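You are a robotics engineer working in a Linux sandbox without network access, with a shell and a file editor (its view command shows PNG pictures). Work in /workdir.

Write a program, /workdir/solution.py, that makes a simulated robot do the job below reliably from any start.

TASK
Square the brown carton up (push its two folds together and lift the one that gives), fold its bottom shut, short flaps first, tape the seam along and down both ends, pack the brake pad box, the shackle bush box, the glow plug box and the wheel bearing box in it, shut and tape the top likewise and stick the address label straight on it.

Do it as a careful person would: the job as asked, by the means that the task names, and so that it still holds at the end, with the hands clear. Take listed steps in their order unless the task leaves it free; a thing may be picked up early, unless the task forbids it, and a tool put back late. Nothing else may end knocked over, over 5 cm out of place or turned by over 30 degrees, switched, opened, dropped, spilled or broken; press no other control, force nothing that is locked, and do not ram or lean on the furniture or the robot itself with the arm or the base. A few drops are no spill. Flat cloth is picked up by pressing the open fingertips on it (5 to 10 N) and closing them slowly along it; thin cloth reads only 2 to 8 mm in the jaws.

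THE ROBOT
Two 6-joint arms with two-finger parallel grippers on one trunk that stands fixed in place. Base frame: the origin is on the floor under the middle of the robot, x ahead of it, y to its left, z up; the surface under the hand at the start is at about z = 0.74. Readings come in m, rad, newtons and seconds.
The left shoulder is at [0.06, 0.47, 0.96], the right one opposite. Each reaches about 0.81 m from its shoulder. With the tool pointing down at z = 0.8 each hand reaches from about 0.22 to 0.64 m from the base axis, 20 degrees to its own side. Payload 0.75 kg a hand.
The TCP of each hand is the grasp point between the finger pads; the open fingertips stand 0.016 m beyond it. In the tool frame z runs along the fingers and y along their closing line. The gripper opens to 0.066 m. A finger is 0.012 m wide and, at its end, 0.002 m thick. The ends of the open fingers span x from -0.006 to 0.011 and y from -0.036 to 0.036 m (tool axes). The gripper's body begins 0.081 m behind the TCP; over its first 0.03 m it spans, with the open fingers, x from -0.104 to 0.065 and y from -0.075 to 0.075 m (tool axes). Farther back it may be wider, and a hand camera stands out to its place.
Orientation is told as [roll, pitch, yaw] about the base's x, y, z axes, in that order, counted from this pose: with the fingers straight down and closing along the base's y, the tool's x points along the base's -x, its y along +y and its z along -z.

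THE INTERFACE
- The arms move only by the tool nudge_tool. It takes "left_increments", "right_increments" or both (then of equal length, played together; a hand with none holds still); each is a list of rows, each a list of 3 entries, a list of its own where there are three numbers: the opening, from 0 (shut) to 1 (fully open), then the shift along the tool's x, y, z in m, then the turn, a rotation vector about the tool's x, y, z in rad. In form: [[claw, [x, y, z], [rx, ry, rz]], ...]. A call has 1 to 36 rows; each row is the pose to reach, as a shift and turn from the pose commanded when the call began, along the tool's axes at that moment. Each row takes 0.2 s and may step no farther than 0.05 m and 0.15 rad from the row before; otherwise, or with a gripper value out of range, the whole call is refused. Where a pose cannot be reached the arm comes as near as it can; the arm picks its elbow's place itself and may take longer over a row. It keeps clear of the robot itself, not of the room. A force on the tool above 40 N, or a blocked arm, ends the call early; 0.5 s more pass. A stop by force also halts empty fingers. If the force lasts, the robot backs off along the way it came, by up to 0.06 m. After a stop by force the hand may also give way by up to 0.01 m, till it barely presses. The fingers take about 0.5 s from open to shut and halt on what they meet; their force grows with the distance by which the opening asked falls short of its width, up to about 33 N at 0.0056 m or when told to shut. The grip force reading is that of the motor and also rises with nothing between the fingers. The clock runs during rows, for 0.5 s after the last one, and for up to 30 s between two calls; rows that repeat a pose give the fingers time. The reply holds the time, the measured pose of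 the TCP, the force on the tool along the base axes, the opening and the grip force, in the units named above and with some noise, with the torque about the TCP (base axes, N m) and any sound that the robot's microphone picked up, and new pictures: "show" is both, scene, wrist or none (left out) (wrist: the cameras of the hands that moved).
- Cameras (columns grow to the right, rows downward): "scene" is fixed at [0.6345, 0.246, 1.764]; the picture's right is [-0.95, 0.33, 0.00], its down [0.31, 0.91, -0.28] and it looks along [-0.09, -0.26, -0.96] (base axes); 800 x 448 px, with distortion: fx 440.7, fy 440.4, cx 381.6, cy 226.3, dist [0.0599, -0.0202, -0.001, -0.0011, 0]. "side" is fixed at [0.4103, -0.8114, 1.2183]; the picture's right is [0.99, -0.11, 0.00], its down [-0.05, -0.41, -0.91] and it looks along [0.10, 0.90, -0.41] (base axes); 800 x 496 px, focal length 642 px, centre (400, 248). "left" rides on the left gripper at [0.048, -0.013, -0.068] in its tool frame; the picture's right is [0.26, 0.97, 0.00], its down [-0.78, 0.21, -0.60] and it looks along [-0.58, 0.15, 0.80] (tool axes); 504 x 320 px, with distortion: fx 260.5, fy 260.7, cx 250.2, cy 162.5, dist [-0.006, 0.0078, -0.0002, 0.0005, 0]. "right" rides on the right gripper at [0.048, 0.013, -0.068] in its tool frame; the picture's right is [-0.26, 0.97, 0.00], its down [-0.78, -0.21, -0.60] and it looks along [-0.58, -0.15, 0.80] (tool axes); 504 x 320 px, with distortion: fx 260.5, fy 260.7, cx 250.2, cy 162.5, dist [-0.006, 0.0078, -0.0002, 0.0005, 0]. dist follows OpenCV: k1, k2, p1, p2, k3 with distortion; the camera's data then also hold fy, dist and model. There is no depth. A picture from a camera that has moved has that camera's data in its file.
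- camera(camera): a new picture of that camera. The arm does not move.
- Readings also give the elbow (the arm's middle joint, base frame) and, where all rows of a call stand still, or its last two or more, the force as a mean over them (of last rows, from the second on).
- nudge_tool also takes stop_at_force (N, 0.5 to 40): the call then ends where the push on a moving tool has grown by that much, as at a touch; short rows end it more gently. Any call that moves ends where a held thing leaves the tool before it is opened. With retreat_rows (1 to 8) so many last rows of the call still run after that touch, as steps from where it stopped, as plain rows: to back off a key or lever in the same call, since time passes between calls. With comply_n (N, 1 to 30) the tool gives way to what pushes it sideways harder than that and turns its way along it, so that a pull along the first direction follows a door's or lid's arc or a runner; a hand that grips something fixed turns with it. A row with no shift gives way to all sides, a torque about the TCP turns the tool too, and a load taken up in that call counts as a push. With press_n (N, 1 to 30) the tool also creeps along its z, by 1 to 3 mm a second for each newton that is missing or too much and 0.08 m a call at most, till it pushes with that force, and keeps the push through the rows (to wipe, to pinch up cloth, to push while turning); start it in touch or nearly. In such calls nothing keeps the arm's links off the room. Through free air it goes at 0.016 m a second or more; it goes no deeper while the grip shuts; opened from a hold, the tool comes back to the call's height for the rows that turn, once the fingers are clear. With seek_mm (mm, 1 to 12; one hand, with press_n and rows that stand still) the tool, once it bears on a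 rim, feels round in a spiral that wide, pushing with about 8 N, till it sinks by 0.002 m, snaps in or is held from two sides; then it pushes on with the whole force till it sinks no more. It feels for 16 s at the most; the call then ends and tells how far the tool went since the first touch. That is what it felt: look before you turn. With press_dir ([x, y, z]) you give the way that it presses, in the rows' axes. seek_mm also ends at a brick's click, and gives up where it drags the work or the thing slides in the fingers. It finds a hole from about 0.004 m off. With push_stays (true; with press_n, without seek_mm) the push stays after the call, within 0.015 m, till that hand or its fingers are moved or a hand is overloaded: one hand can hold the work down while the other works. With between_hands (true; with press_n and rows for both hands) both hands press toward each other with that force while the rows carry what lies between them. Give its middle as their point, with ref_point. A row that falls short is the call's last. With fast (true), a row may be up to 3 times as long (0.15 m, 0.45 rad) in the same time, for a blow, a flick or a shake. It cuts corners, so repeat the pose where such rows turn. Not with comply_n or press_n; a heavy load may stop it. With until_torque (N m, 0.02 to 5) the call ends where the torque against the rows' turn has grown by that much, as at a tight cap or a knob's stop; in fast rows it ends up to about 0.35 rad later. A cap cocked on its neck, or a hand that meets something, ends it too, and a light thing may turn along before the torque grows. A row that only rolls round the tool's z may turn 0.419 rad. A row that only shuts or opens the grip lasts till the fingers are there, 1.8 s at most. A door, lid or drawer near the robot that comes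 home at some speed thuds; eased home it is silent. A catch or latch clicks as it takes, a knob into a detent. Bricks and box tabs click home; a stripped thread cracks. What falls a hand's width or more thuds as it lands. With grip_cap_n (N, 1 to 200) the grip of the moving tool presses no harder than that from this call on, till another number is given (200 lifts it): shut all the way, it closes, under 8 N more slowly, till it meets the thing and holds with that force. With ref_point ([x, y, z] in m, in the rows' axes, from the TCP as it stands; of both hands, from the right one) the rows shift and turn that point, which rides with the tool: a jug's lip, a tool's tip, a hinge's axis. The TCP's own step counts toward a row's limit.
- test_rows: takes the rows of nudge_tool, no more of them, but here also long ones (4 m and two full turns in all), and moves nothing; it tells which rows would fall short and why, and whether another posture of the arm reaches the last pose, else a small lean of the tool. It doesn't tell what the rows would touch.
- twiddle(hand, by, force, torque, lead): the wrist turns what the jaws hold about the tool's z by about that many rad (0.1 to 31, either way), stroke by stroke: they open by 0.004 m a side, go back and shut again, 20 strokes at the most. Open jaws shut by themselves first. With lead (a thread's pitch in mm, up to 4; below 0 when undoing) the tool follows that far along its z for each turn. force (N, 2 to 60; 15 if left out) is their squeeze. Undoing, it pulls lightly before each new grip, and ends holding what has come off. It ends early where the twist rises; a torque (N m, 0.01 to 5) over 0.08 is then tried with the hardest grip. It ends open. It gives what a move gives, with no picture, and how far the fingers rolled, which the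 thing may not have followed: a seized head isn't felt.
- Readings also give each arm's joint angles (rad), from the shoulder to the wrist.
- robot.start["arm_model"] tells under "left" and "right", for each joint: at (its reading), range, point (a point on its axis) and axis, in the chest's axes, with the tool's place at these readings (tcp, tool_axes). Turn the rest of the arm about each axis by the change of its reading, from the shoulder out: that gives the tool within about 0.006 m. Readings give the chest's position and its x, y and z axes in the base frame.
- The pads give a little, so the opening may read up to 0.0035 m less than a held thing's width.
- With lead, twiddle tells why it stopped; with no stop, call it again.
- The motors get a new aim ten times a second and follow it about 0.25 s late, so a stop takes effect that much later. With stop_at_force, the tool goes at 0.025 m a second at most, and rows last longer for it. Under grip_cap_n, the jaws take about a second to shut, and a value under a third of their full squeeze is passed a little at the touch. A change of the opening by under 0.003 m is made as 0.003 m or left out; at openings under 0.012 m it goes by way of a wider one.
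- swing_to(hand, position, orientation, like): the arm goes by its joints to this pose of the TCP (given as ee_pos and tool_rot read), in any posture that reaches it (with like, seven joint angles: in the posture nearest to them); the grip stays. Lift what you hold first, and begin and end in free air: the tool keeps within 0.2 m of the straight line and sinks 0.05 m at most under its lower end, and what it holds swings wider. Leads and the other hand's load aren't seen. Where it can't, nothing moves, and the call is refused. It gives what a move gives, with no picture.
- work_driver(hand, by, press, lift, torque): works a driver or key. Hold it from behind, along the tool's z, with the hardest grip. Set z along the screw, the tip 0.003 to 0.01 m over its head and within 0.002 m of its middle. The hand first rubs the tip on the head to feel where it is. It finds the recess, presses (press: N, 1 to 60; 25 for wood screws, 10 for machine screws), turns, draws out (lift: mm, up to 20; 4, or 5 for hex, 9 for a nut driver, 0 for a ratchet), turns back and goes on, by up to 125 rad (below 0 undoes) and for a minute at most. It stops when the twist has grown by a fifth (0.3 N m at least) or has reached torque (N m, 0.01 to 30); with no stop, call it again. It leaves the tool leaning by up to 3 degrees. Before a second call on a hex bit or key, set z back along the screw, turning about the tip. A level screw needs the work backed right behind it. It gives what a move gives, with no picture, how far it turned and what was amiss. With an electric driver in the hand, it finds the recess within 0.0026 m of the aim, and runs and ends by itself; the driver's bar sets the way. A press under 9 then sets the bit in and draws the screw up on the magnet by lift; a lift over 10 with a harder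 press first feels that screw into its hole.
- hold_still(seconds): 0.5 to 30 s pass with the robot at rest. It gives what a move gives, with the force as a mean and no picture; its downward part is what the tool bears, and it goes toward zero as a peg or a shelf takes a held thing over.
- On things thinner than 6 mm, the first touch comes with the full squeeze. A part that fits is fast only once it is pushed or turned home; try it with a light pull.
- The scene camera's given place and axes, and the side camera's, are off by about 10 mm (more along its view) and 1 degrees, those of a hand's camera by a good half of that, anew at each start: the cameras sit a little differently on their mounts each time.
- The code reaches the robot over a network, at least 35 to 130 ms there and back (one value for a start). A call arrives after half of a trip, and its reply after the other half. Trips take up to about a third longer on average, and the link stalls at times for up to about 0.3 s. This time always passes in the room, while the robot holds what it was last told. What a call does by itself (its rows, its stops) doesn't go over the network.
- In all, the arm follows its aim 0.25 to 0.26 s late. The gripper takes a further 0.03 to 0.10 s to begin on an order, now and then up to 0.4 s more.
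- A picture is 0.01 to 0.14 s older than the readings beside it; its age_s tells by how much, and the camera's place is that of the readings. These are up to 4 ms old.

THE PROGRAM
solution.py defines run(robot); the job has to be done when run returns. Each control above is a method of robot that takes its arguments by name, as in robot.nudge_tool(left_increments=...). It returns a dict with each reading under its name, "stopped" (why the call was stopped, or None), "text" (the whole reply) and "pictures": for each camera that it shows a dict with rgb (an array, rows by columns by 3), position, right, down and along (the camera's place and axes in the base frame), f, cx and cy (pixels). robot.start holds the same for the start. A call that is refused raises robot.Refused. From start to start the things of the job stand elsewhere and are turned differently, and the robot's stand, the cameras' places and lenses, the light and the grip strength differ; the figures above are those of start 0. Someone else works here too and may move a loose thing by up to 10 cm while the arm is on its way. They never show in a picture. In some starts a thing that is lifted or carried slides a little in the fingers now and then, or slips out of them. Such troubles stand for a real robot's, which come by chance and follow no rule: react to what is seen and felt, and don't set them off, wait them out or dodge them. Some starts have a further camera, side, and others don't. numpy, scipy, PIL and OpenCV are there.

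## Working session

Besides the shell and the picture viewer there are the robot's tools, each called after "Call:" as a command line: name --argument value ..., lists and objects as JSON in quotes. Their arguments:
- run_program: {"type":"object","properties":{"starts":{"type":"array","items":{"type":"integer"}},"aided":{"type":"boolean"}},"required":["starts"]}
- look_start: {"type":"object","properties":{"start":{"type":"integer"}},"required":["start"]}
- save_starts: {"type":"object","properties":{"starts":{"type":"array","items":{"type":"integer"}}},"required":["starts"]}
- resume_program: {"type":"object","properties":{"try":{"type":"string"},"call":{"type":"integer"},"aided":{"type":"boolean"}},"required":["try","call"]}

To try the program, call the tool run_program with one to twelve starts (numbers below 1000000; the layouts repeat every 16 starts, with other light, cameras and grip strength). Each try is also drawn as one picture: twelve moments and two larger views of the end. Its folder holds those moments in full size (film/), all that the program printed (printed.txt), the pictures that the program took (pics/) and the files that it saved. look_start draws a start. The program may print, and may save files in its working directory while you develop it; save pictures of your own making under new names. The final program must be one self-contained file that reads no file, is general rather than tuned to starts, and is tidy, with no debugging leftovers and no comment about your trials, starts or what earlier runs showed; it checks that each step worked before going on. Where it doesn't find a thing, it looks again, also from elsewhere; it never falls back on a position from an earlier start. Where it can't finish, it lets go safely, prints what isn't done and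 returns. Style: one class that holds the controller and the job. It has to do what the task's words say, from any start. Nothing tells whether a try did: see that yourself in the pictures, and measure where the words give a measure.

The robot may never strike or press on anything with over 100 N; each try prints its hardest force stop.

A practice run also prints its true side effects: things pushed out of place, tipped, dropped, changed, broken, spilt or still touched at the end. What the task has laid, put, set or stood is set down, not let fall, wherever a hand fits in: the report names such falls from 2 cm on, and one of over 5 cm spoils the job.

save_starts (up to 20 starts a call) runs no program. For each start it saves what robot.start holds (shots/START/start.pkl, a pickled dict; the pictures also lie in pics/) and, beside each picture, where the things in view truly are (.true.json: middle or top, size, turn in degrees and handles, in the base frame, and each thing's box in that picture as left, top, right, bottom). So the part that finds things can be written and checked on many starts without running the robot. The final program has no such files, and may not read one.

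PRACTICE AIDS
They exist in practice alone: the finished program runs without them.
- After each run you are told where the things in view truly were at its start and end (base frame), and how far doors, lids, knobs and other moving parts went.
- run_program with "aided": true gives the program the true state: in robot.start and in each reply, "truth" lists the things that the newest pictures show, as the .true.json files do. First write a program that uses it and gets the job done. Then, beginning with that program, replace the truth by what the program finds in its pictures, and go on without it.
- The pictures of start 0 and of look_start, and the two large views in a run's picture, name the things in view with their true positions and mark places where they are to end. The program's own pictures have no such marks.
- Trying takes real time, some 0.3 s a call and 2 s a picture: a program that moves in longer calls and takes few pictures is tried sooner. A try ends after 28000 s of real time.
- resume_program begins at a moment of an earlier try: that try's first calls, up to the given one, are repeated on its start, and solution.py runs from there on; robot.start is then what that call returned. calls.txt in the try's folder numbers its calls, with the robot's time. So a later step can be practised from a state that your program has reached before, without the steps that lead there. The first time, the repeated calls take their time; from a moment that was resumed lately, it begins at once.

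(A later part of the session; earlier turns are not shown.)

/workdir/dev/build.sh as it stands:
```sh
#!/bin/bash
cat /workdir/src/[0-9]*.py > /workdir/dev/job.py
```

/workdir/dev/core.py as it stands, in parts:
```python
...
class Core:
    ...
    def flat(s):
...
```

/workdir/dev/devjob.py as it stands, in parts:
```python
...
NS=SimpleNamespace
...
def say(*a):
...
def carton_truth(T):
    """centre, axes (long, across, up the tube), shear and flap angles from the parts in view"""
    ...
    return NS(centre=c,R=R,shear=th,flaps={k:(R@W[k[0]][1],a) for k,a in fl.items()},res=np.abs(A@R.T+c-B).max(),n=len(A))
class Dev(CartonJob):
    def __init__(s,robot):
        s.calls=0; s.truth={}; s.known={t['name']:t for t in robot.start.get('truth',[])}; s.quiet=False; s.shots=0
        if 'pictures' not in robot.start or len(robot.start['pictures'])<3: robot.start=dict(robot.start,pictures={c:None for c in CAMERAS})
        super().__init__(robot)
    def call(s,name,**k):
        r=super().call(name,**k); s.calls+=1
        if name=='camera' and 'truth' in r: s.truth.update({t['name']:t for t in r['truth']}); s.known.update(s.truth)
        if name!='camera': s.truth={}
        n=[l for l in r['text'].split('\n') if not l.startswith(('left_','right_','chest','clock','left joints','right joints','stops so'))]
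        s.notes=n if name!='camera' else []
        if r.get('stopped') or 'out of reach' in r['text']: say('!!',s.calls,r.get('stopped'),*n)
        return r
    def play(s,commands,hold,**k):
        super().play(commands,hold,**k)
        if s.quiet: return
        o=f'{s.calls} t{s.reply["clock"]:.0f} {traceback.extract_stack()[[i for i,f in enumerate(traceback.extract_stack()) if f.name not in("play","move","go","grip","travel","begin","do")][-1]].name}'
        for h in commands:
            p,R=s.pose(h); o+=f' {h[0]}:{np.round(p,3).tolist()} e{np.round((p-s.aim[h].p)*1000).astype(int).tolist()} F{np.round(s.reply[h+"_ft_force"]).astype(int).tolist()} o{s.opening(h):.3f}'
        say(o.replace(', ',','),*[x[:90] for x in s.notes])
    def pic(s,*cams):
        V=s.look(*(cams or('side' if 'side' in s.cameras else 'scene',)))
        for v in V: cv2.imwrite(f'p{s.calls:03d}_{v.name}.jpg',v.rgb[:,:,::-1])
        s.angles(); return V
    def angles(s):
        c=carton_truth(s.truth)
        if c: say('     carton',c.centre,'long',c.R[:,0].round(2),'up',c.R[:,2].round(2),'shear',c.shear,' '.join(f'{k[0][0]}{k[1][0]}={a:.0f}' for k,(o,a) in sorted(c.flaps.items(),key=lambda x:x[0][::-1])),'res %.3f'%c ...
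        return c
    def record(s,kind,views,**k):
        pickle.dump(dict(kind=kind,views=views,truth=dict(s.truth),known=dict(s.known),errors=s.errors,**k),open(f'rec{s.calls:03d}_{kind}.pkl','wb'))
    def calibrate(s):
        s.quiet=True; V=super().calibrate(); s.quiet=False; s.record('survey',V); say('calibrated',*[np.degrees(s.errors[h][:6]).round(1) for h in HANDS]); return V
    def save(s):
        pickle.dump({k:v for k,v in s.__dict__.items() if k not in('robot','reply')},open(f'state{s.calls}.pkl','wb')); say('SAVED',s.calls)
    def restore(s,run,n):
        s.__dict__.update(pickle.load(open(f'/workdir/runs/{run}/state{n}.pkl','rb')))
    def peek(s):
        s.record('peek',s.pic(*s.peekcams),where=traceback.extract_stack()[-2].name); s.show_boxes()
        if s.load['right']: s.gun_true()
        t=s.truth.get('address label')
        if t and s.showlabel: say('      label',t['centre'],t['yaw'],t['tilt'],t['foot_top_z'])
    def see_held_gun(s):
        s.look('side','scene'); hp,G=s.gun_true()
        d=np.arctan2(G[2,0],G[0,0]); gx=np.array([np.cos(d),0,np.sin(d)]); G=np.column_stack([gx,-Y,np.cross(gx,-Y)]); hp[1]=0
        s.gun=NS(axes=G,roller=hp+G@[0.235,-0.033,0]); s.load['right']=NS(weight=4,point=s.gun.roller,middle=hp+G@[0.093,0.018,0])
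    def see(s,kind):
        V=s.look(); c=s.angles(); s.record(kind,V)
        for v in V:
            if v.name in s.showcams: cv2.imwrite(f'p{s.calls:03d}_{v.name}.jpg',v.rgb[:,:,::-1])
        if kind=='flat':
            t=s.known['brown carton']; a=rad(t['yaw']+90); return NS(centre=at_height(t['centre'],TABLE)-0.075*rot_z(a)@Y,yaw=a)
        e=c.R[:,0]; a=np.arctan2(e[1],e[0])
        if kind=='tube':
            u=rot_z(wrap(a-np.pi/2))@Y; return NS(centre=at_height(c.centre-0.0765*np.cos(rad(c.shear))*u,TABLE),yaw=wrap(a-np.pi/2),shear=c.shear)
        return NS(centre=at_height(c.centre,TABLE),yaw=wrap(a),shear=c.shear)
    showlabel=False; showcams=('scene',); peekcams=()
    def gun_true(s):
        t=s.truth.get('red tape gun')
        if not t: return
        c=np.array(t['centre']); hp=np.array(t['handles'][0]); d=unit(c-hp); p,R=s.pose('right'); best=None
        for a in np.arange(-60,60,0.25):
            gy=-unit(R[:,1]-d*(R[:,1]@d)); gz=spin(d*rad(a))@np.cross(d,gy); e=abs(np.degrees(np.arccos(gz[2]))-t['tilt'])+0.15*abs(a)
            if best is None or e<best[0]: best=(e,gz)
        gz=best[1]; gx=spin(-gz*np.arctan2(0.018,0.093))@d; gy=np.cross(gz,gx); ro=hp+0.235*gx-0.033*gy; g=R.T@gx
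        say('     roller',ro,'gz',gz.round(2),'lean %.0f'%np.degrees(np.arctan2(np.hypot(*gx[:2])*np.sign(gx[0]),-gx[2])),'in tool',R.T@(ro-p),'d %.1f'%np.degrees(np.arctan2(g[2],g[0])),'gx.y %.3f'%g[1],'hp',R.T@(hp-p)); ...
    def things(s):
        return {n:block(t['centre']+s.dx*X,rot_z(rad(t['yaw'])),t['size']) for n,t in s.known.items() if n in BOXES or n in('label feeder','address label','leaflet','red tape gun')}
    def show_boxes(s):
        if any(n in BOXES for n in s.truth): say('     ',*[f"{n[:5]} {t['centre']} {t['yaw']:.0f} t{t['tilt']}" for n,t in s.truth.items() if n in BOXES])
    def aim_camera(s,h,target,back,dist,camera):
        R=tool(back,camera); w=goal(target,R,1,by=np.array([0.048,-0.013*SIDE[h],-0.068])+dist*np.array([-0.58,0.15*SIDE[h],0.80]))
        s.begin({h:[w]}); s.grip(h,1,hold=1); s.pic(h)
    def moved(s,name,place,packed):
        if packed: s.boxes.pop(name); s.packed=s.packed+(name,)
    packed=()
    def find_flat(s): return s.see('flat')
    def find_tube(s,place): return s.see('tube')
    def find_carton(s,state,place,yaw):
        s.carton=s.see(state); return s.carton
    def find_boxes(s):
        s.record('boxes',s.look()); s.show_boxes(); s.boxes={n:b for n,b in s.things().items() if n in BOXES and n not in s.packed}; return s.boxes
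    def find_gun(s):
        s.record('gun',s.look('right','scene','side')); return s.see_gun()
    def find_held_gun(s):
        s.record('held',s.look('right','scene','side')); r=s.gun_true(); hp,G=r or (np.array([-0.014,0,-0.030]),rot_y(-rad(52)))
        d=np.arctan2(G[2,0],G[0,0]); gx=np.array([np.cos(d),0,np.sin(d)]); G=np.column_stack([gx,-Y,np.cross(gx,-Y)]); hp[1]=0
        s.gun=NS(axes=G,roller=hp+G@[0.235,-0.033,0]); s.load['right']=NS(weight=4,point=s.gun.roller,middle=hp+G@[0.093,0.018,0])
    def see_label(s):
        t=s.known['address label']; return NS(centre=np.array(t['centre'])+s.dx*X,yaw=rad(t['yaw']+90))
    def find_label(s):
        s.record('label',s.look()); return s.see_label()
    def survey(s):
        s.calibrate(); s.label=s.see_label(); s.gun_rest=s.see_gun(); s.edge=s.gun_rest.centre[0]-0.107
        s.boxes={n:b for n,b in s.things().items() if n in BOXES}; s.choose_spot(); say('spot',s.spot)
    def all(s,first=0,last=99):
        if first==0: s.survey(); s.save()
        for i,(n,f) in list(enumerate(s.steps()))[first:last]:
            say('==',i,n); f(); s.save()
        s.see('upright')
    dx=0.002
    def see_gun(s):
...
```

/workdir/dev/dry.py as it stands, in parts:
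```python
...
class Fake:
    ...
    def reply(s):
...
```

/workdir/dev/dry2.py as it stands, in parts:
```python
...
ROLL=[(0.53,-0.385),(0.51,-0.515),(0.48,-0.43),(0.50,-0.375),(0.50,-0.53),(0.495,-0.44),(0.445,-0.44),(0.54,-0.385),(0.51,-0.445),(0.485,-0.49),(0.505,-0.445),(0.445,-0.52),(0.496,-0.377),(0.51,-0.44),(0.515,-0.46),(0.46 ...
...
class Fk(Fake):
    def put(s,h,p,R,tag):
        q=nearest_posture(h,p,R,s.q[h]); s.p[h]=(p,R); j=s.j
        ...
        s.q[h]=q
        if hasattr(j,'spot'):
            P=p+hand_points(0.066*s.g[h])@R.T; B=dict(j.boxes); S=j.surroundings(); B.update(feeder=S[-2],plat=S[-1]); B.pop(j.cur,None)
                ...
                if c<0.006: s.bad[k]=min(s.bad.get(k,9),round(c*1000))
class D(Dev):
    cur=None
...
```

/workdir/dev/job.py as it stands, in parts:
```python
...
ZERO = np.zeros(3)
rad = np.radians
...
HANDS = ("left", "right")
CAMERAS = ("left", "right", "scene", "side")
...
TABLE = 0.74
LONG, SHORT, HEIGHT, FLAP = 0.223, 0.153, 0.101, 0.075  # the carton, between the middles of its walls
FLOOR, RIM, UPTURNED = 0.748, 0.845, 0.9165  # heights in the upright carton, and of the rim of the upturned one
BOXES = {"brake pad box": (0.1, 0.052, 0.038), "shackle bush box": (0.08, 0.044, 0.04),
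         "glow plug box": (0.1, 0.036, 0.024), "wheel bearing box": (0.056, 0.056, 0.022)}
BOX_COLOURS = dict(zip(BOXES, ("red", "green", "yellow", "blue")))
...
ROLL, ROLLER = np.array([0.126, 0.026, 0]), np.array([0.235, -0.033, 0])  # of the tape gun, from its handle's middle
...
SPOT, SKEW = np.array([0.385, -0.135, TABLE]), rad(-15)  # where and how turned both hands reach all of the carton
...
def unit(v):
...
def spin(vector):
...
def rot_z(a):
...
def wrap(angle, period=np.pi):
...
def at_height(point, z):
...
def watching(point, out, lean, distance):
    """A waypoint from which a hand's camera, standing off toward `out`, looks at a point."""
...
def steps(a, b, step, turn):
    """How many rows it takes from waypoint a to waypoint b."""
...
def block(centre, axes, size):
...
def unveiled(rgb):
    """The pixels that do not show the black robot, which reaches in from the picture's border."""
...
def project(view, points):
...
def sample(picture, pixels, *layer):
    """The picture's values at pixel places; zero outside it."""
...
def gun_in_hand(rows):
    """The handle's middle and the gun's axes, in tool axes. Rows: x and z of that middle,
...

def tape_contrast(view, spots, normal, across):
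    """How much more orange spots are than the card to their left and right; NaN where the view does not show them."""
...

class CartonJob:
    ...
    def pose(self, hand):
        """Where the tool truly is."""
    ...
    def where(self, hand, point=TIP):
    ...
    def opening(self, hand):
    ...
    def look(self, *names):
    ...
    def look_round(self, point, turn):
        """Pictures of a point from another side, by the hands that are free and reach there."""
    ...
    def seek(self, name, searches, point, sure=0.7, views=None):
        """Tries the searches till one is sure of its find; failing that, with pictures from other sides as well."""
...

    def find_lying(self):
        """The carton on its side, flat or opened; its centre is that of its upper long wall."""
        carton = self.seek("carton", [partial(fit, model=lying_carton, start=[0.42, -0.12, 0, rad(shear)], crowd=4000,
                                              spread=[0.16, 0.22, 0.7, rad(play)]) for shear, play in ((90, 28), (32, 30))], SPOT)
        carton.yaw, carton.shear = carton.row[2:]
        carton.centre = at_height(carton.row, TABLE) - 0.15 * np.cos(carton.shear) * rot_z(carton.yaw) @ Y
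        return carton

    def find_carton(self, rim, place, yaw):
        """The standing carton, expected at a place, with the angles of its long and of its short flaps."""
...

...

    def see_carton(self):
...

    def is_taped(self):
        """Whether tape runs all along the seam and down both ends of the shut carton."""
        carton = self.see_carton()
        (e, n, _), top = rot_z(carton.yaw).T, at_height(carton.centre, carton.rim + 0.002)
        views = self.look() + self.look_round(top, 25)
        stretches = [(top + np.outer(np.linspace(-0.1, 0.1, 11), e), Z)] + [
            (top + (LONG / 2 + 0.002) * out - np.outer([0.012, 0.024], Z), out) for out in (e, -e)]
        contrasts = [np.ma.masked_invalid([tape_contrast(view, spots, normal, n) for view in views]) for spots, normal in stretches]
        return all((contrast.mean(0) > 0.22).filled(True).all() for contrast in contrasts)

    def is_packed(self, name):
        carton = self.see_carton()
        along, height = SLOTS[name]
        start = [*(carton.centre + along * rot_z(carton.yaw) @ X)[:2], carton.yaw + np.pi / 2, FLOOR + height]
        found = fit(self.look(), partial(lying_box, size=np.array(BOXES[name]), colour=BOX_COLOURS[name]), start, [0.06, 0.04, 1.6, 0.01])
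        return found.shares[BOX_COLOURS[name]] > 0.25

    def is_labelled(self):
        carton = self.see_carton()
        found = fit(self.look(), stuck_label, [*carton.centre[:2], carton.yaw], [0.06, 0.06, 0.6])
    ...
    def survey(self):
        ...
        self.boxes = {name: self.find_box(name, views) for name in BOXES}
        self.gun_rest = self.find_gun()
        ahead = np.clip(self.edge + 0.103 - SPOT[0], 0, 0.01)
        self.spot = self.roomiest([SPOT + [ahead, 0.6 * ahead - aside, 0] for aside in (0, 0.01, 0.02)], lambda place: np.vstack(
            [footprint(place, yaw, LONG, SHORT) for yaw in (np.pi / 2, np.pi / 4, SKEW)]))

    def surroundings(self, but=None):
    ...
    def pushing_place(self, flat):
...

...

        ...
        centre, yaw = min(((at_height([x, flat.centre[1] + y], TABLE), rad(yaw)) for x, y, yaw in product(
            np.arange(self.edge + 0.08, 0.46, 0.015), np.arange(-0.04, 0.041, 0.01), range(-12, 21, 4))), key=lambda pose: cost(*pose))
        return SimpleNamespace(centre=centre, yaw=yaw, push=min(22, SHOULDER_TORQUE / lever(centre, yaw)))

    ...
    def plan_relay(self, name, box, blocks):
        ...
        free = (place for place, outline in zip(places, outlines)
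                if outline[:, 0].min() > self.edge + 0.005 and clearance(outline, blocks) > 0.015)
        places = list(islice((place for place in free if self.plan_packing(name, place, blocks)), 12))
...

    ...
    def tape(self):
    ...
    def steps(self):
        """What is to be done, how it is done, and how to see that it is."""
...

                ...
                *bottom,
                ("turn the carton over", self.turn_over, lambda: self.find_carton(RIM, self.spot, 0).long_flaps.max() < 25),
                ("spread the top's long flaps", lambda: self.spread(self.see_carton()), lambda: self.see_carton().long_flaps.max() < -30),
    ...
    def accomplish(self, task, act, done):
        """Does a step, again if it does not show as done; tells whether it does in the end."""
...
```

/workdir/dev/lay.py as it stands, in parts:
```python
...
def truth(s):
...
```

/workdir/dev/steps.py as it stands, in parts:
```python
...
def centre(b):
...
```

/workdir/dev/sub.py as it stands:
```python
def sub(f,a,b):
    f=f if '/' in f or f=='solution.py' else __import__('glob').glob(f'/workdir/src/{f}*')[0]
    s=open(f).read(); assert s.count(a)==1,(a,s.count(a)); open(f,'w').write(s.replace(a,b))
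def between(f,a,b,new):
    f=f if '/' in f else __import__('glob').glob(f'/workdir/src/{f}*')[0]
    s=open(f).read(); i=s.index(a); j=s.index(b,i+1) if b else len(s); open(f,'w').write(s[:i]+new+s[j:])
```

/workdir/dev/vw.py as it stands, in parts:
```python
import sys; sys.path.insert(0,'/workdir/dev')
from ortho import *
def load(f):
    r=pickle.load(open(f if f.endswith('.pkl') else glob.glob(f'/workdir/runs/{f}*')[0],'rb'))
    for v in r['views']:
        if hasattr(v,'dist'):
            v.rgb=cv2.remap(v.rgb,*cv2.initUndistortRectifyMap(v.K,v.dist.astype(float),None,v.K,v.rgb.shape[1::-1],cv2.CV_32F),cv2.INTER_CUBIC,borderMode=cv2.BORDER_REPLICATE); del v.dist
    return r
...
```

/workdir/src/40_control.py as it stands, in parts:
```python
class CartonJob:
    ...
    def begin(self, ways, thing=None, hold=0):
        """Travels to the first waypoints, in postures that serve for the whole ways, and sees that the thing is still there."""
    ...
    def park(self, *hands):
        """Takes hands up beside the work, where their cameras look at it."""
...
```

```bash
cd /workdir && cat > /tmp/e.py <<'EOF'
import sys; sys.path.insert(0,'/workdir/dev')
from sub import *
sub('60','self.edge + 0.08,','self.edge + 0.083,')
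sub('70','self.edge + 0.005','self.edge + 0.008')
between('50','    def find_lying','    def find_carton','''    def find_lying(self):
        """The carton on its side: flat, square or anything between."""
        carton = self.seek("carton", [partial(fit, model=lying_carton, start=[0.42, -0.12, 0, rad(shear)], crowd=4000,
                                              spread=[0.16, 0.22, 0.7, rad(play)]) for shear, play in ((2, 0), (90, 28), (32, 30))], SPOT)
        carton.yaw, carton.shear = carton.row[2:]
        carton.centre = at_height(carton.row, TABLE) - 0.075 * np.cos(carton.shear) * rot_z(carton.yaw) @ Y
        return carton

''')
between('50','    def is_taped','    def is_packed','''    def is_taped(self):
        """Whether tape runs all along the seam and down both ends, as far as any camera can see them."""
        carton = self.see_carton()
        (e, n, _), top = rot_z(carton.yaw).T, at_height(carton.centre, carton.rim + 0.002)
        views = self.look() + self.look_round(top, 25)
        stretches = [(top + np.outer(np.linspace(-0.1, 0.1, 11), e), Z)] + [
            (top + (LONG / 2 + 0.002) * out - np.outer([0.012, 0.024], Z), out) for out in (e, -e)]
        return all((tape_contrast(views, *stretch, n).mean(0) > 0.22).filled(True).all() for stretch in stretches)

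    def is_upright(self):
        """The shut, upturned carton has the same outline as the upright one, but shows its tape."""
        carton = self.find_carton(RIM, self.spot, 0)
        e, n, _ = rot_z(carton.yaw).T
        seam = at_height(carton.centre, UPTURNED) + np.outer(np.linspace(-0.08, 0.08, 5), e)
        if tape_contrast(self.look(), seam, Z, n).mean(1).min() > 0.3:
            carton.rim = UPTURNED
        return carton.rim == RIM

''')
between('30','def tape_contrast','','''def tape_contrast(views, spots, normal, across):
    """For each view, how much more orange spots are than the card beside them; masked where it does not show them."""
    contrasts = []
    for view in views:
        pixels = project(view, spots + np.array([-0.058, -0.006, 0.006, 0.058])[:, None, None] * across)
        logs = np.log(cv2.blur(view.rgb, (3, 3)) + 12.0)
        tint = sample(logs[..., 0] - logs[..., 2], pixels)
        shown = sample(unveiled(view.rgb), pixels).all(0) & (unit(view.pose[0] - spots.mean(0)) @ normal > 0.15)
        contrasts.append(np.where(shown, tint[1:3].min(0) - tint[::3].mean(0), np.nan))
    return np.ma.masked_invalid(contrasts)
''')
sub('90','lambda: self.find_carton(RIM, self.spot, 0).long_flaps.max() < 25','self.is_upright')
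between('/workdir/dev/devjob.py','class Dev(','','''class Dev(CartonJob):
    peekcams=(); showlabel=False; quiet=False; aided=True
    def __init__(s,robot):
        s.calls=0; s.truth={}; s.known={t['name']:t for t in robot.start.get('truth',[])}
        if 'pictures' not in robot.start or len(robot.start['pictures'])<3: robot.start=dict(robot.start,pictures={c:None for c in CAMERAS})
        super().__init__(robot)
        job.fit=s.fit; job.tape_contrast=s.tape_contrast; job.print=lambda *a:say('PRINT',*a)
    def call(s,name,**k):
        try: r=super().call(name,**k)
        except s.robot.Refused as e: s.calls+=1; say('!!',s.calls,'refused',name,str(e)[:150]); raise
        s.calls+=1
        if name=='camera' and 'truth' in r: s.truth.update({t['name']:t for t in r['truth']}); s.known.update(s.truth)
        if name!='camera': s.truth={}
        n=[l for l in r['text'].split('\\n') if not l.startswith(('left_','right_','chest','clock','left joints','right joints','stops so'))]
        s.notes=n if name!='camera' else []
        if r.get('stopped') or 'out of reach' in r['text']: say('!!',s.calls,s.caller(),r.get('stopped'),*n)
        return r
    def caller(s,skip=("play","move","go","grip","travel","begin","do","call","caller","fit","seek","<lambda>","<genexpr>","search","swing")):
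        return [f.name for f in traceback.extract_stack() if f.name not in skip][-1]
    def play(s,commands,hold,**k):
        super().play(commands,hold,**k)
        if s.quiet: return
        o=f'{s.calls} t{s.reply["clock"]:.0f} {s.caller()}'
        for h in commands:
            p,R=s.pose(h); o+=f' {h[0]}:{np.round(p,3).tolist()} e{np.round((p-s.aim[h].p)*1000).astype(int).tolist()} F{np.round(s.reply[h+"_ft_force"]).astype(int).tolist()} o{s.opening(h):.3f}'
        say(o.replace(', ',','),*[x[:90] for x in s.notes])
    def tape_contrast(s,views,*a):
        c=TC(views,*a); say('   ~tape',np.round(c.mean(0).filled(np.nan),1).tolist(),'views',np.round(c.mean(1).filled(np.nan),1).tolist()); return c
    def fit(s,views,model,start,spread,crowd=1200,outline=None):
        f=FIT(views,model,start,spread,crowd,outline); m=getattr(model,'func',model).__name__; kw=getattr(model,'keywords',{}); r=f.row; err=''
        def E(T,per=np.pi): return 'err %.0f %.0f %.1f'%(*(1e3*(r[:2]-T[:2])),np.degrees(wrap(r[2]-T[2],per)))
        try:
            K=s.known
            if m=='colour_patch': return f
            if m in('lying_carton','standing_carton'):
                c=carton_truth(s.truth) or carton_truth(K); e=c.R[:,0]; a=np.arctan2(e[1],e[0])
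                if m=='lying_carton':
                    a=wrap(a-np.pi/2); err=E(np.r_[(c.centre+0.075*np.cos(rad(c.shear))*rot_z(a)@Y)[:2],a])+' shear %.0f/%.0f'%(np.degrees(r[3]),c.shear)
                else:
                    a=r[2]+wrap(a-r[2]); F=[]
                    for d in (-Y,X,Y,-X):
                        g=[x for (w,k),(n,x) in c.flaps.items() if n@rot_z(a)@d>0.8 and (k=='top')==(c.R[2,2]>0)]; F.append('%.0f'%g[0] if g else '?')
                    err=E(np.r_[c.centre[:2],a])+' shear %.0f/%.0f flaps '%(np.degrees(r[3]),c.shear)+' '.join('%.0f/%s'%x for x in zip(np.degrees(r[4:]),F))
            if m=='lying_box':
                n=[n for n in BOXES if BOX_COLOURS[n]==kw['colour']][0]; t=K[n]; m=n[:5]; err=E(np.r_[t['centre'][:2],rad(t['yaw'])],np.pi/(1+('wheel' in n)))+f" z{t['centre'][2]} t{t['tilt']} c{f.shares[kw['colour']]:.2f}"
            if m=='lying_gun': t=K['red tape gun']; err=E(np.r_[t['handles'][0][:2],rad(t['yaw'])])
            if 'label' in m: t=K['address label']; err=E(np.r_[t['centre'][:2],rad(t['yaw']+90)])+f" z{t['centre'][2]} t{t['tilt']} w{f.shares['white']:.2f}"
            if m=='held_gun':
                a,b=gun_in_hand(r[None]); err=f"roller {kw['p']+kw['R']@(a[0]+b[0]@ROLLER)} d {np.degrees(r[2]):.1f}"; s.gun_true()
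        except Exception as e: err='?'
        say('   ~',s.caller(),m,len(views),r[:2].round(3),'%.0f'%np.degrees(r[2]) if len(r)>2 else '','q%.2f'%f.quality,err)
        if len(views)<12 and s.calls!=getattr(s,'recorded',0): s.recorded=s.calls; s.record(m,views,row=r,start=start,spread=spread,model=model)
        return f
    def pic(s,*cams):
        V=s.look(*(cams or('side' if 'side' in s.cameras else 'scene',)))
        for v in V: cv2.imwrite(f'p{s.calls:03d}_{v.name}.jpg',v.rgb[:,:,::-1])
        s.angles(); return V
    def angles(s):
        c=carton_truth(s.truth)
        if c: say('     carton',c.centre,'long',c.R[:,0].round(2),'up',c.R[:,2].round(2),'shear',c.shear,' '.join(f'{k[0][0]}{k[1][0]}={a:.0f}' for k,(o,a) in sorted(c.flaps.items(),key=lambda x:x[0][::-1])),'res %.3f'%c.res)
        return c
    def record(s,kind,views,**k):
        V=[NS(**{**vars(v),'rgb':cv2.imencode('.jpg',v.rgb,[cv2.IMWRITE_JPEG_QUALITY,97,cv2.IMWRITE_JPEG_SAMPLING_FACTOR,cv2.IMWRITE_JPEG_SAMPLING_FACTOR_444])[1]}) for v in views]
        pickle.dump(dict(kind=kind,views=V,truth=dict(s.truth),known=dict(s.known),errors=s.errors,**k),open(f'rec{s.calls:03d}_{kind}.pkl','wb'))
    def calibrate(s):
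        s.quiet=True; V=super().calibrate(); s.quiet=False; s.record('survey',V); say('calibrated',*[np.degrees(s.errors[h][:6]).round(1) for h in HANDS]); return V
    def save(s):
        pickle.dump({k:v for k,v in s.__dict__.items() if k not in('robot','reply','views')},open(f'state{s.calls}.pkl','wb')); say('SAVED',s.calls)
    def restore(s,run,n):
        s.__dict__.update(pickle.load(open(f'/workdir/runs/{run}/state{n}.pkl','rb'))); s.reply=s.robot.start
    def peek(s):
        if s.caller(('caller','peek','do')) not in s.peeking: return
        s.pic(*s.peekcams); s.show_boxes()
        if s.load['right']: s.gun_true()
        t=s.truth.get('address label')
        if t and 'label' in s.caller(('caller','peek')): say('      label',t['centre'],t['yaw'],t['tilt'],t['foot_top_z'])
    peeking=()
    def gun_true(s):
        t=s.truth.get('red tape gun')
        if not t: return
        c=np.array(t['centre']); hp=np.array(t['handles'][0]); d=unit(c-hp); p,R=s.pose('right'); best=None
        for a in np.arange(-60,60,0.25):
            gy=-unit(R[:,1]-d*(R[:,1]@d)); gz=spin(d*rad(a))@np.cross(d,gy); e=abs(np.degrees(np.arccos(gz[2]))-t['tilt'])+0.15*abs(a)
            if best is None or e<best[0]: best=(e,gz)
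        gz=best[1]; gx=spin(-gz*np.arctan2(0.018,0.093))@d; gy=np.cross(gz,gx); ro=hp+0.235*gx-0.033*gy; g=R.T@gx
        k=carton_truth(s.truth); rel=''
        if k: e=k.R[:,0]*np.sign(k.R[0,0]); rel='along %.0f left %.0f up %.0f'%(1e3*(ro-k.centre)@e,1e3*(ro-k.centre)@np.cross(Z,e),1e3*((ro-k.centre)[2]-0.0645))
        say('     roller',ro,rel,'lean %.0f'%np.degrees(np.arctan2(np.hypot(*gx[:2])*np.sign(gx[0]),-gx[2])),'d %.1f'%np.degrees(np.arctan2(g[2],g[0])),'gx.y %.3f'%g[1],'hp',R.T@(hp-p)); return R.T@(hp-p),R.T@np.column_stack([gx,gy,gz])
    def show_boxes(s):
        if any(n in BOXES for n in s.truth): say('     ',*[f"{n[:5]} {t['centre']} {t['yaw']:.0f} t{t['tilt']}" for n,t in s.truth.items() if n in BOXES])
    def withdraw(s):
        say('WITHDRAW',s.calls); s.pic('scene','side'); super().withdraw()
    def all(s,first=0,last=99):
        for i,step in list(enumerate(s.steps()))[first:last]:
            say('==',i,step[0]); ok=s.accomplish(*step)
            if s.attempt: say('TRIES',s.attempt+1)
            if not ok: say('FAILED',step[0]); s.pic('scene','side'); return
            s.save()
        say('FINISHED',s.calls); s.pic('scene','side')
FIT=job.fit; TC=job.tape_contrast
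''')
sub('/workdir/dev/vw.py',"    for v in r['views']:\n","    for v in r['views']:\n        if v.rgb.ndim==1: v.rgb=cv2.imdecode(v.rgb,1)\n")
EOF
python3 /tmp/e.py; bash dev/build.sh; cat > dev/sol_all.py <<'EOF'
import sys; sys.path.insert(0,'/workdir/dev')
from devjob import *
def run(robot):
    j=Dev(robot); j.peeking=('run_tape',)
    try: j.all()
    except Exception as e: say('CRASHED',traceback.format_exc())
EOF
cp dev/sol_all.py solution.py; python3 -c "
import sys; sys.path.insert(0,'dev'); import devjob"; python3 -m pyflakes dev/job.py 2>&1 | head; df -h /workdir | tail -1; du -sh runs; cat dev/dry.py | head -40
```

```text
python3.13: No module named pyflakes
/dev/vda        252G  4.9G   77G   6% /
3.3G	runs
import sys,os,runpy,pickle,glob; sys.path.insert(0,'/workdir/dev')
import devjob
from devjob import *
class Fake:
    class Refused(Exception): pass
    def __init__(s):
        s.start=pickle.load(open('/workdir/runs/081_start12/cal.pkl','rb'))[0]; s.t=0
        s.q={h:np.delete(s.start[h+'_joint angles'],2) for h in HANDS}; s.p={h:forward(h,s.q[h]) for h in HANDS}; s.g={h:1 for h in HANDS}
    def reply(s):
        r={'clock':s.t,'stopped':None,'text':'','pictures':s.start['pictures']}
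        for h in HANDS: r.update({h+'_ee_pos':s.p[h][0],h+'_tool_rot':Rotation.from_matrix(s.p[h][1]@DOWN).as_euler('xyz'),h+'_ft_force':[0,0,0],h+'_opening':0.066*s.g[h],h+'_gripper_force':0,h+'_joint angles':np.insert(s.q[h],2,0)})
        return r
    def put(s,h,p,R,tag):
        q=nearest_posture(h,p,R,s.q[h]); s.p[h]=(p,R)
        if q is None: print('  REACH',tag,h,np.round(p,3)); return
        if ease(q)<0.03 or (tag!='swing' and np.abs(q-s.q[h]).max()>0.6): print('  LIMIT/JUMP',tag,h,np.round(p,3),np.round(q,2))
        s.q[h]=q
        if os.environ.get('TR')==h[0]:
            H=p+hand_points(0.02)@R.T; d=rad(53); gx=np.array([np.cos(d),0,np.sin(d)]); G=np.column_stack([gx,-Y,np.cross(gx,-Y)]); a=np.linspace(0,6.28,20)
            P=np.vstack([grid((-0.06,0.067,8),(-0.012,0.012,2),(-0.015,0.015,2)),grid((0.07,0.247,10),(-0.045,-0.02,2),(-0.029,0.029,2))]+[np.c_[0.126+0.053*np.cos(a),0.026+0.053*np.sin(a),z+0*a] for z in(-0.029,0.029)])
            P=p+(P@G.T+[-0.014,0,-0.03])@R.T; B=[block([0,0,0.43],np.eye(3),[0.4,2,0.8])]; C=[block([0.06,-0.47,0.88],np.eye(3),[0.16,0.16,0.2])]
            print(tag,np.round(p,3),np.round(q,2),'roller',np.round(p+R@[0.129,0.033,0.156],3),'plat %.3f %.3f base %.3f xmax %.3f %.3f zmin %.3f'%(clearance(H,B),clearance(P,B),clearance(H,C),H[:,0].max(),P[:,0].max(),P[:,2].min()))
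    def nudge_tool(s,**k):
        for h in HANDS:
            p0,R0=s.p[h]
            for g,d,r in k.get(h+'_increments',[]): s.g[h]=g; s.put(h,p0+R0@d,R0@spin(r),'row')
        s.t+=0.5+0.2*max(len(k.get(h+'_increments',[])) for h in HANDS); return s.reply()
    def swing_to(s,hand,position,orientation,like=None):
        s.q[hand]=np.delete(like,2); s.put(hand,np.array(position),Rotation.from_euler('xyz',orientation).as_matrix()@DOWN,'swing'); s.t+=1.5; return s.reply()
    def hold_still(s,seconds): s.t+=seconds; return s.reply()
    def camera(s,camera): return s.reply()
f=Fake(); L=Dev.restore
def restore(s,run,n):
    L(s,run,n); f.p={h:(w.p,w.R) for h,w in s.command.items()}; f.q=dict(s.posture); s.reply=f.reply()
Dev.restore=restore; Dev.pic=lambda s,*c:[]; Dev.save=lambda s:None; Dev.record=lambda s,*a,**k:None; Dev.calibrate=lambda s:s.park()
n=[0]
def see(s,kind):
    if kind=='inverted': n[0]+=1
    if kind=='flat': return NS(centre=np.array([0.455,-0.1,TABLE]),yaw=0.)
    if kind=='tube': return NS(centre=np.array([0.46,-0.13,TABLE]),yaw=0.,shear=88)
```

```bash
cd /workdir && cat > /tmp/e.py <<'EOF'
import sys; sys.path.insert(0,'/workdir/dev')
from sub import *
between('/workdir/dev/dry2.py','class D(Dev)','','''def ffit(views,model,start,spread,crowd=0,outline=None): return NS(model=model,row=np.array(start,float),quality=1,shares={})
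class D(Dev):
    cur=None
    def peek(s):pass
    def pushing_place(s,f):
        t=time.time(); r=super().pushing_place(f); s.log.append(f'[{(r.centre-f.centre)[:2]} yaw {np.degrees(f.yaw):.0f}>{np.degrees(r.yaw):.0f} {r.push:.0f}N]'); return r
    def pose(s,h): return (s.aim[h].p,s.aim[h].R) if hasattr(s,'aim') else super().pose(h)
    def look(s,*a):return []
    def confirm(s,*a):pass
    def holds(s,*a):return True
    def calibrate(s): s.park(); return []
    def survey(s):
        s.park(); K=s.known; s.gun_rest=s.find_gun(); s.edge=round((s.gun_rest.centre[0]-0.11-0.006)/0.05)*0.05+0.006; s.label=s.find_label()
        s.boxes={n:block(K[n]['centre'],rot_z(rad(K[n]['yaw'])),K[n]['size']) for n in BOXES}; s.choose_spot()
    def find_label(s): t=s.known['address label']; return NS(centre=np.array(t['centre']),yaw=rad(t['yaw']+90))
    def find_gun(s):
        s.begin({"right": [watching([0.47,-0.45,0.76], -Y, 0, 0.42)]}); t=s.known['red tape gun']; return NS(centre=np.array(t['handles'][0]),yaw=rad(t['yaw']))
    def find_lying(s):
        if s.i>1: return NS(centre=np.array([0.455,-0.2,TABLE]),yaw=-0.1,shear=rad(90))
        LF,u=flat(s.known); return NS(centre=at_height(LF-0.185*u,TABLE),yaw=np.arctan2(-u[0],u[1]),shear=rad(2))
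    def find_carton(s,rim,place,yaw):
        s.carton=NS(centre=place,yaw=yaw,rim=rim,long_flaps=np.array([-50*(rim==RIM)]*2)); return s.carton
    def move_box(s,n):
        s.cur=n; r=super().move_box(n); s.cur=None; return r
    def is_taped(s): s.look_round(at_height(s.spot,s.carton.rim),25)
    def is_upright(s): s.find_carton(RIM,s.spot,0)
    def is_packed(s,n): pass
    def is_labelled(s): pass
for L in map(int,sys.argv[1:] or range(16)):
    f=Fk(); f.bad={}; j=f.j=D(f); job.fit=ffit; j.known=truth(L); j.log=[]; j.quiet=True
    j.known['red tape gun']=dict(handles=[[ROLL[L][0]-0.125,ROLL[L][1]-0.03,0.769]],yaw=2,centre=ZERO,size=ZERO)
    for j.i,(n,act,done) in enumerate(j.steps()):
        try: act(); j.park()
        except RuntimeError as e: print('  FAIL',n,e,[f.name for f in traceback.extract_tb(e.__traceback__)][1:5]); j.load['right']=None; j.park()
        try: done()
        except AttributeError: pass
    print(L,'spot',j.spot[:2],'t%.0f'%f.t,*j.log,{k:v for k,v in f.bad.items() if not('plat' in k and v>=0)},flush=True)
''')
sub('/workdir/dev/dry2.py',"if hasattr(j,'spot'):","if j.spot is not None:")
sub('50','''        self.gun_rest = self.find_gun()
        ahead =''','''        self.gun_rest = self.find_gun()
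        self.choose_spot()

    def choose_spot(self):
        ahead =''')
EOF
python3 /tmp/e.py; bash dev/build.sh; time timeout 570 python3 dev/dry2.py 2>&1 | cut -c1-420
```

```text
0 spot [ 0.395 -0.129] t868 [[-0.02  0.  ] yaw -3>0 22N] {'open_flat:l feeder': 5, ':r plat': -1}
1 spot [ 0.385 -0.135] t895 [[-0.04 -0.03] yaw 29>16 22N] {':r plat': -1}
2 spot [ 0.385 -0.135] t909 [[-0.011  0.   ] yaw 15>4 22N] {'open_flat:r gun': 2, 'open_flat.seat:r gun': -3, ':r plat': -1}
3 spot [ 0.385 -0.135] t862 [[-0.004  0.   ] yaw 11>4 22N] {':r plat': -1}
4 spot [ 0.385 -0.155] t887 [[-0.013  0.   ] yaw 8>4 22N] {':r plat': -1, 'flip:l feeder': 5, 'run_tape.hold_side:l feeder': 6}
5 spot [ 0.385 -0.135] t922 [[-0.004  0.   ] yaw 16>4 22N] {':r plat': -1}
6 spot [ 0.385 -0.135] t893 [[-0.009 -0.01 ] yaw 11>12 22N] {':r plat': -1}
7 spot [ 0.395 -0.129] t867 [[-0.064 -0.04 ] yaw -11>0 22N] {'open_flat.seat:l wheel ': 5, ':r plat': -1, 'move_box.pick:l feeder': -3}
8 spot [ 0.385 -0.135] t886 [[ 0.004 -0.01 ] yaw 19>4 22N] {':r plat': -1}
9 spot [ 0.385 -0.135] t919 [[-0.005 -0.03 ] yaw -2>0 22N] {'open_flat.seat:l brake ': 4, ':r plat': -1}
10 spot [ 0.385 -0.135] t868 [[-0.054 -0.01 ] yaw 22>0 22N] {':r plat': -1}
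11 spot [ 0.385 -0.155] t835 [[-0.017  0.   ] yaw -31>-4 22N] {':r plat': -1}
12 spot [ 0.385 -0.135] t863 [[-0.041  0.   ] yaw 0>0 22N] {':r plat': -1}
13 spot [ 0.385 -0.135] t904 [[-0.012 -0.01 ] yaw 9>8 22N] {':r plat': -1}
14 spot [ 0.385 -0.135] t924 [[-0.061 -0.02 ] yaw 4>0 22N] {':r plat': -1}
15 spot [ 0.385 -0.145] t840 [[-0.011  0.   ] yaw 0>0 22N] {'open_flat.seat:l wheel ': 5, ':r plat': -1}
real	2m25.526s
user	2m25.291s
sys	0m0.300s
```

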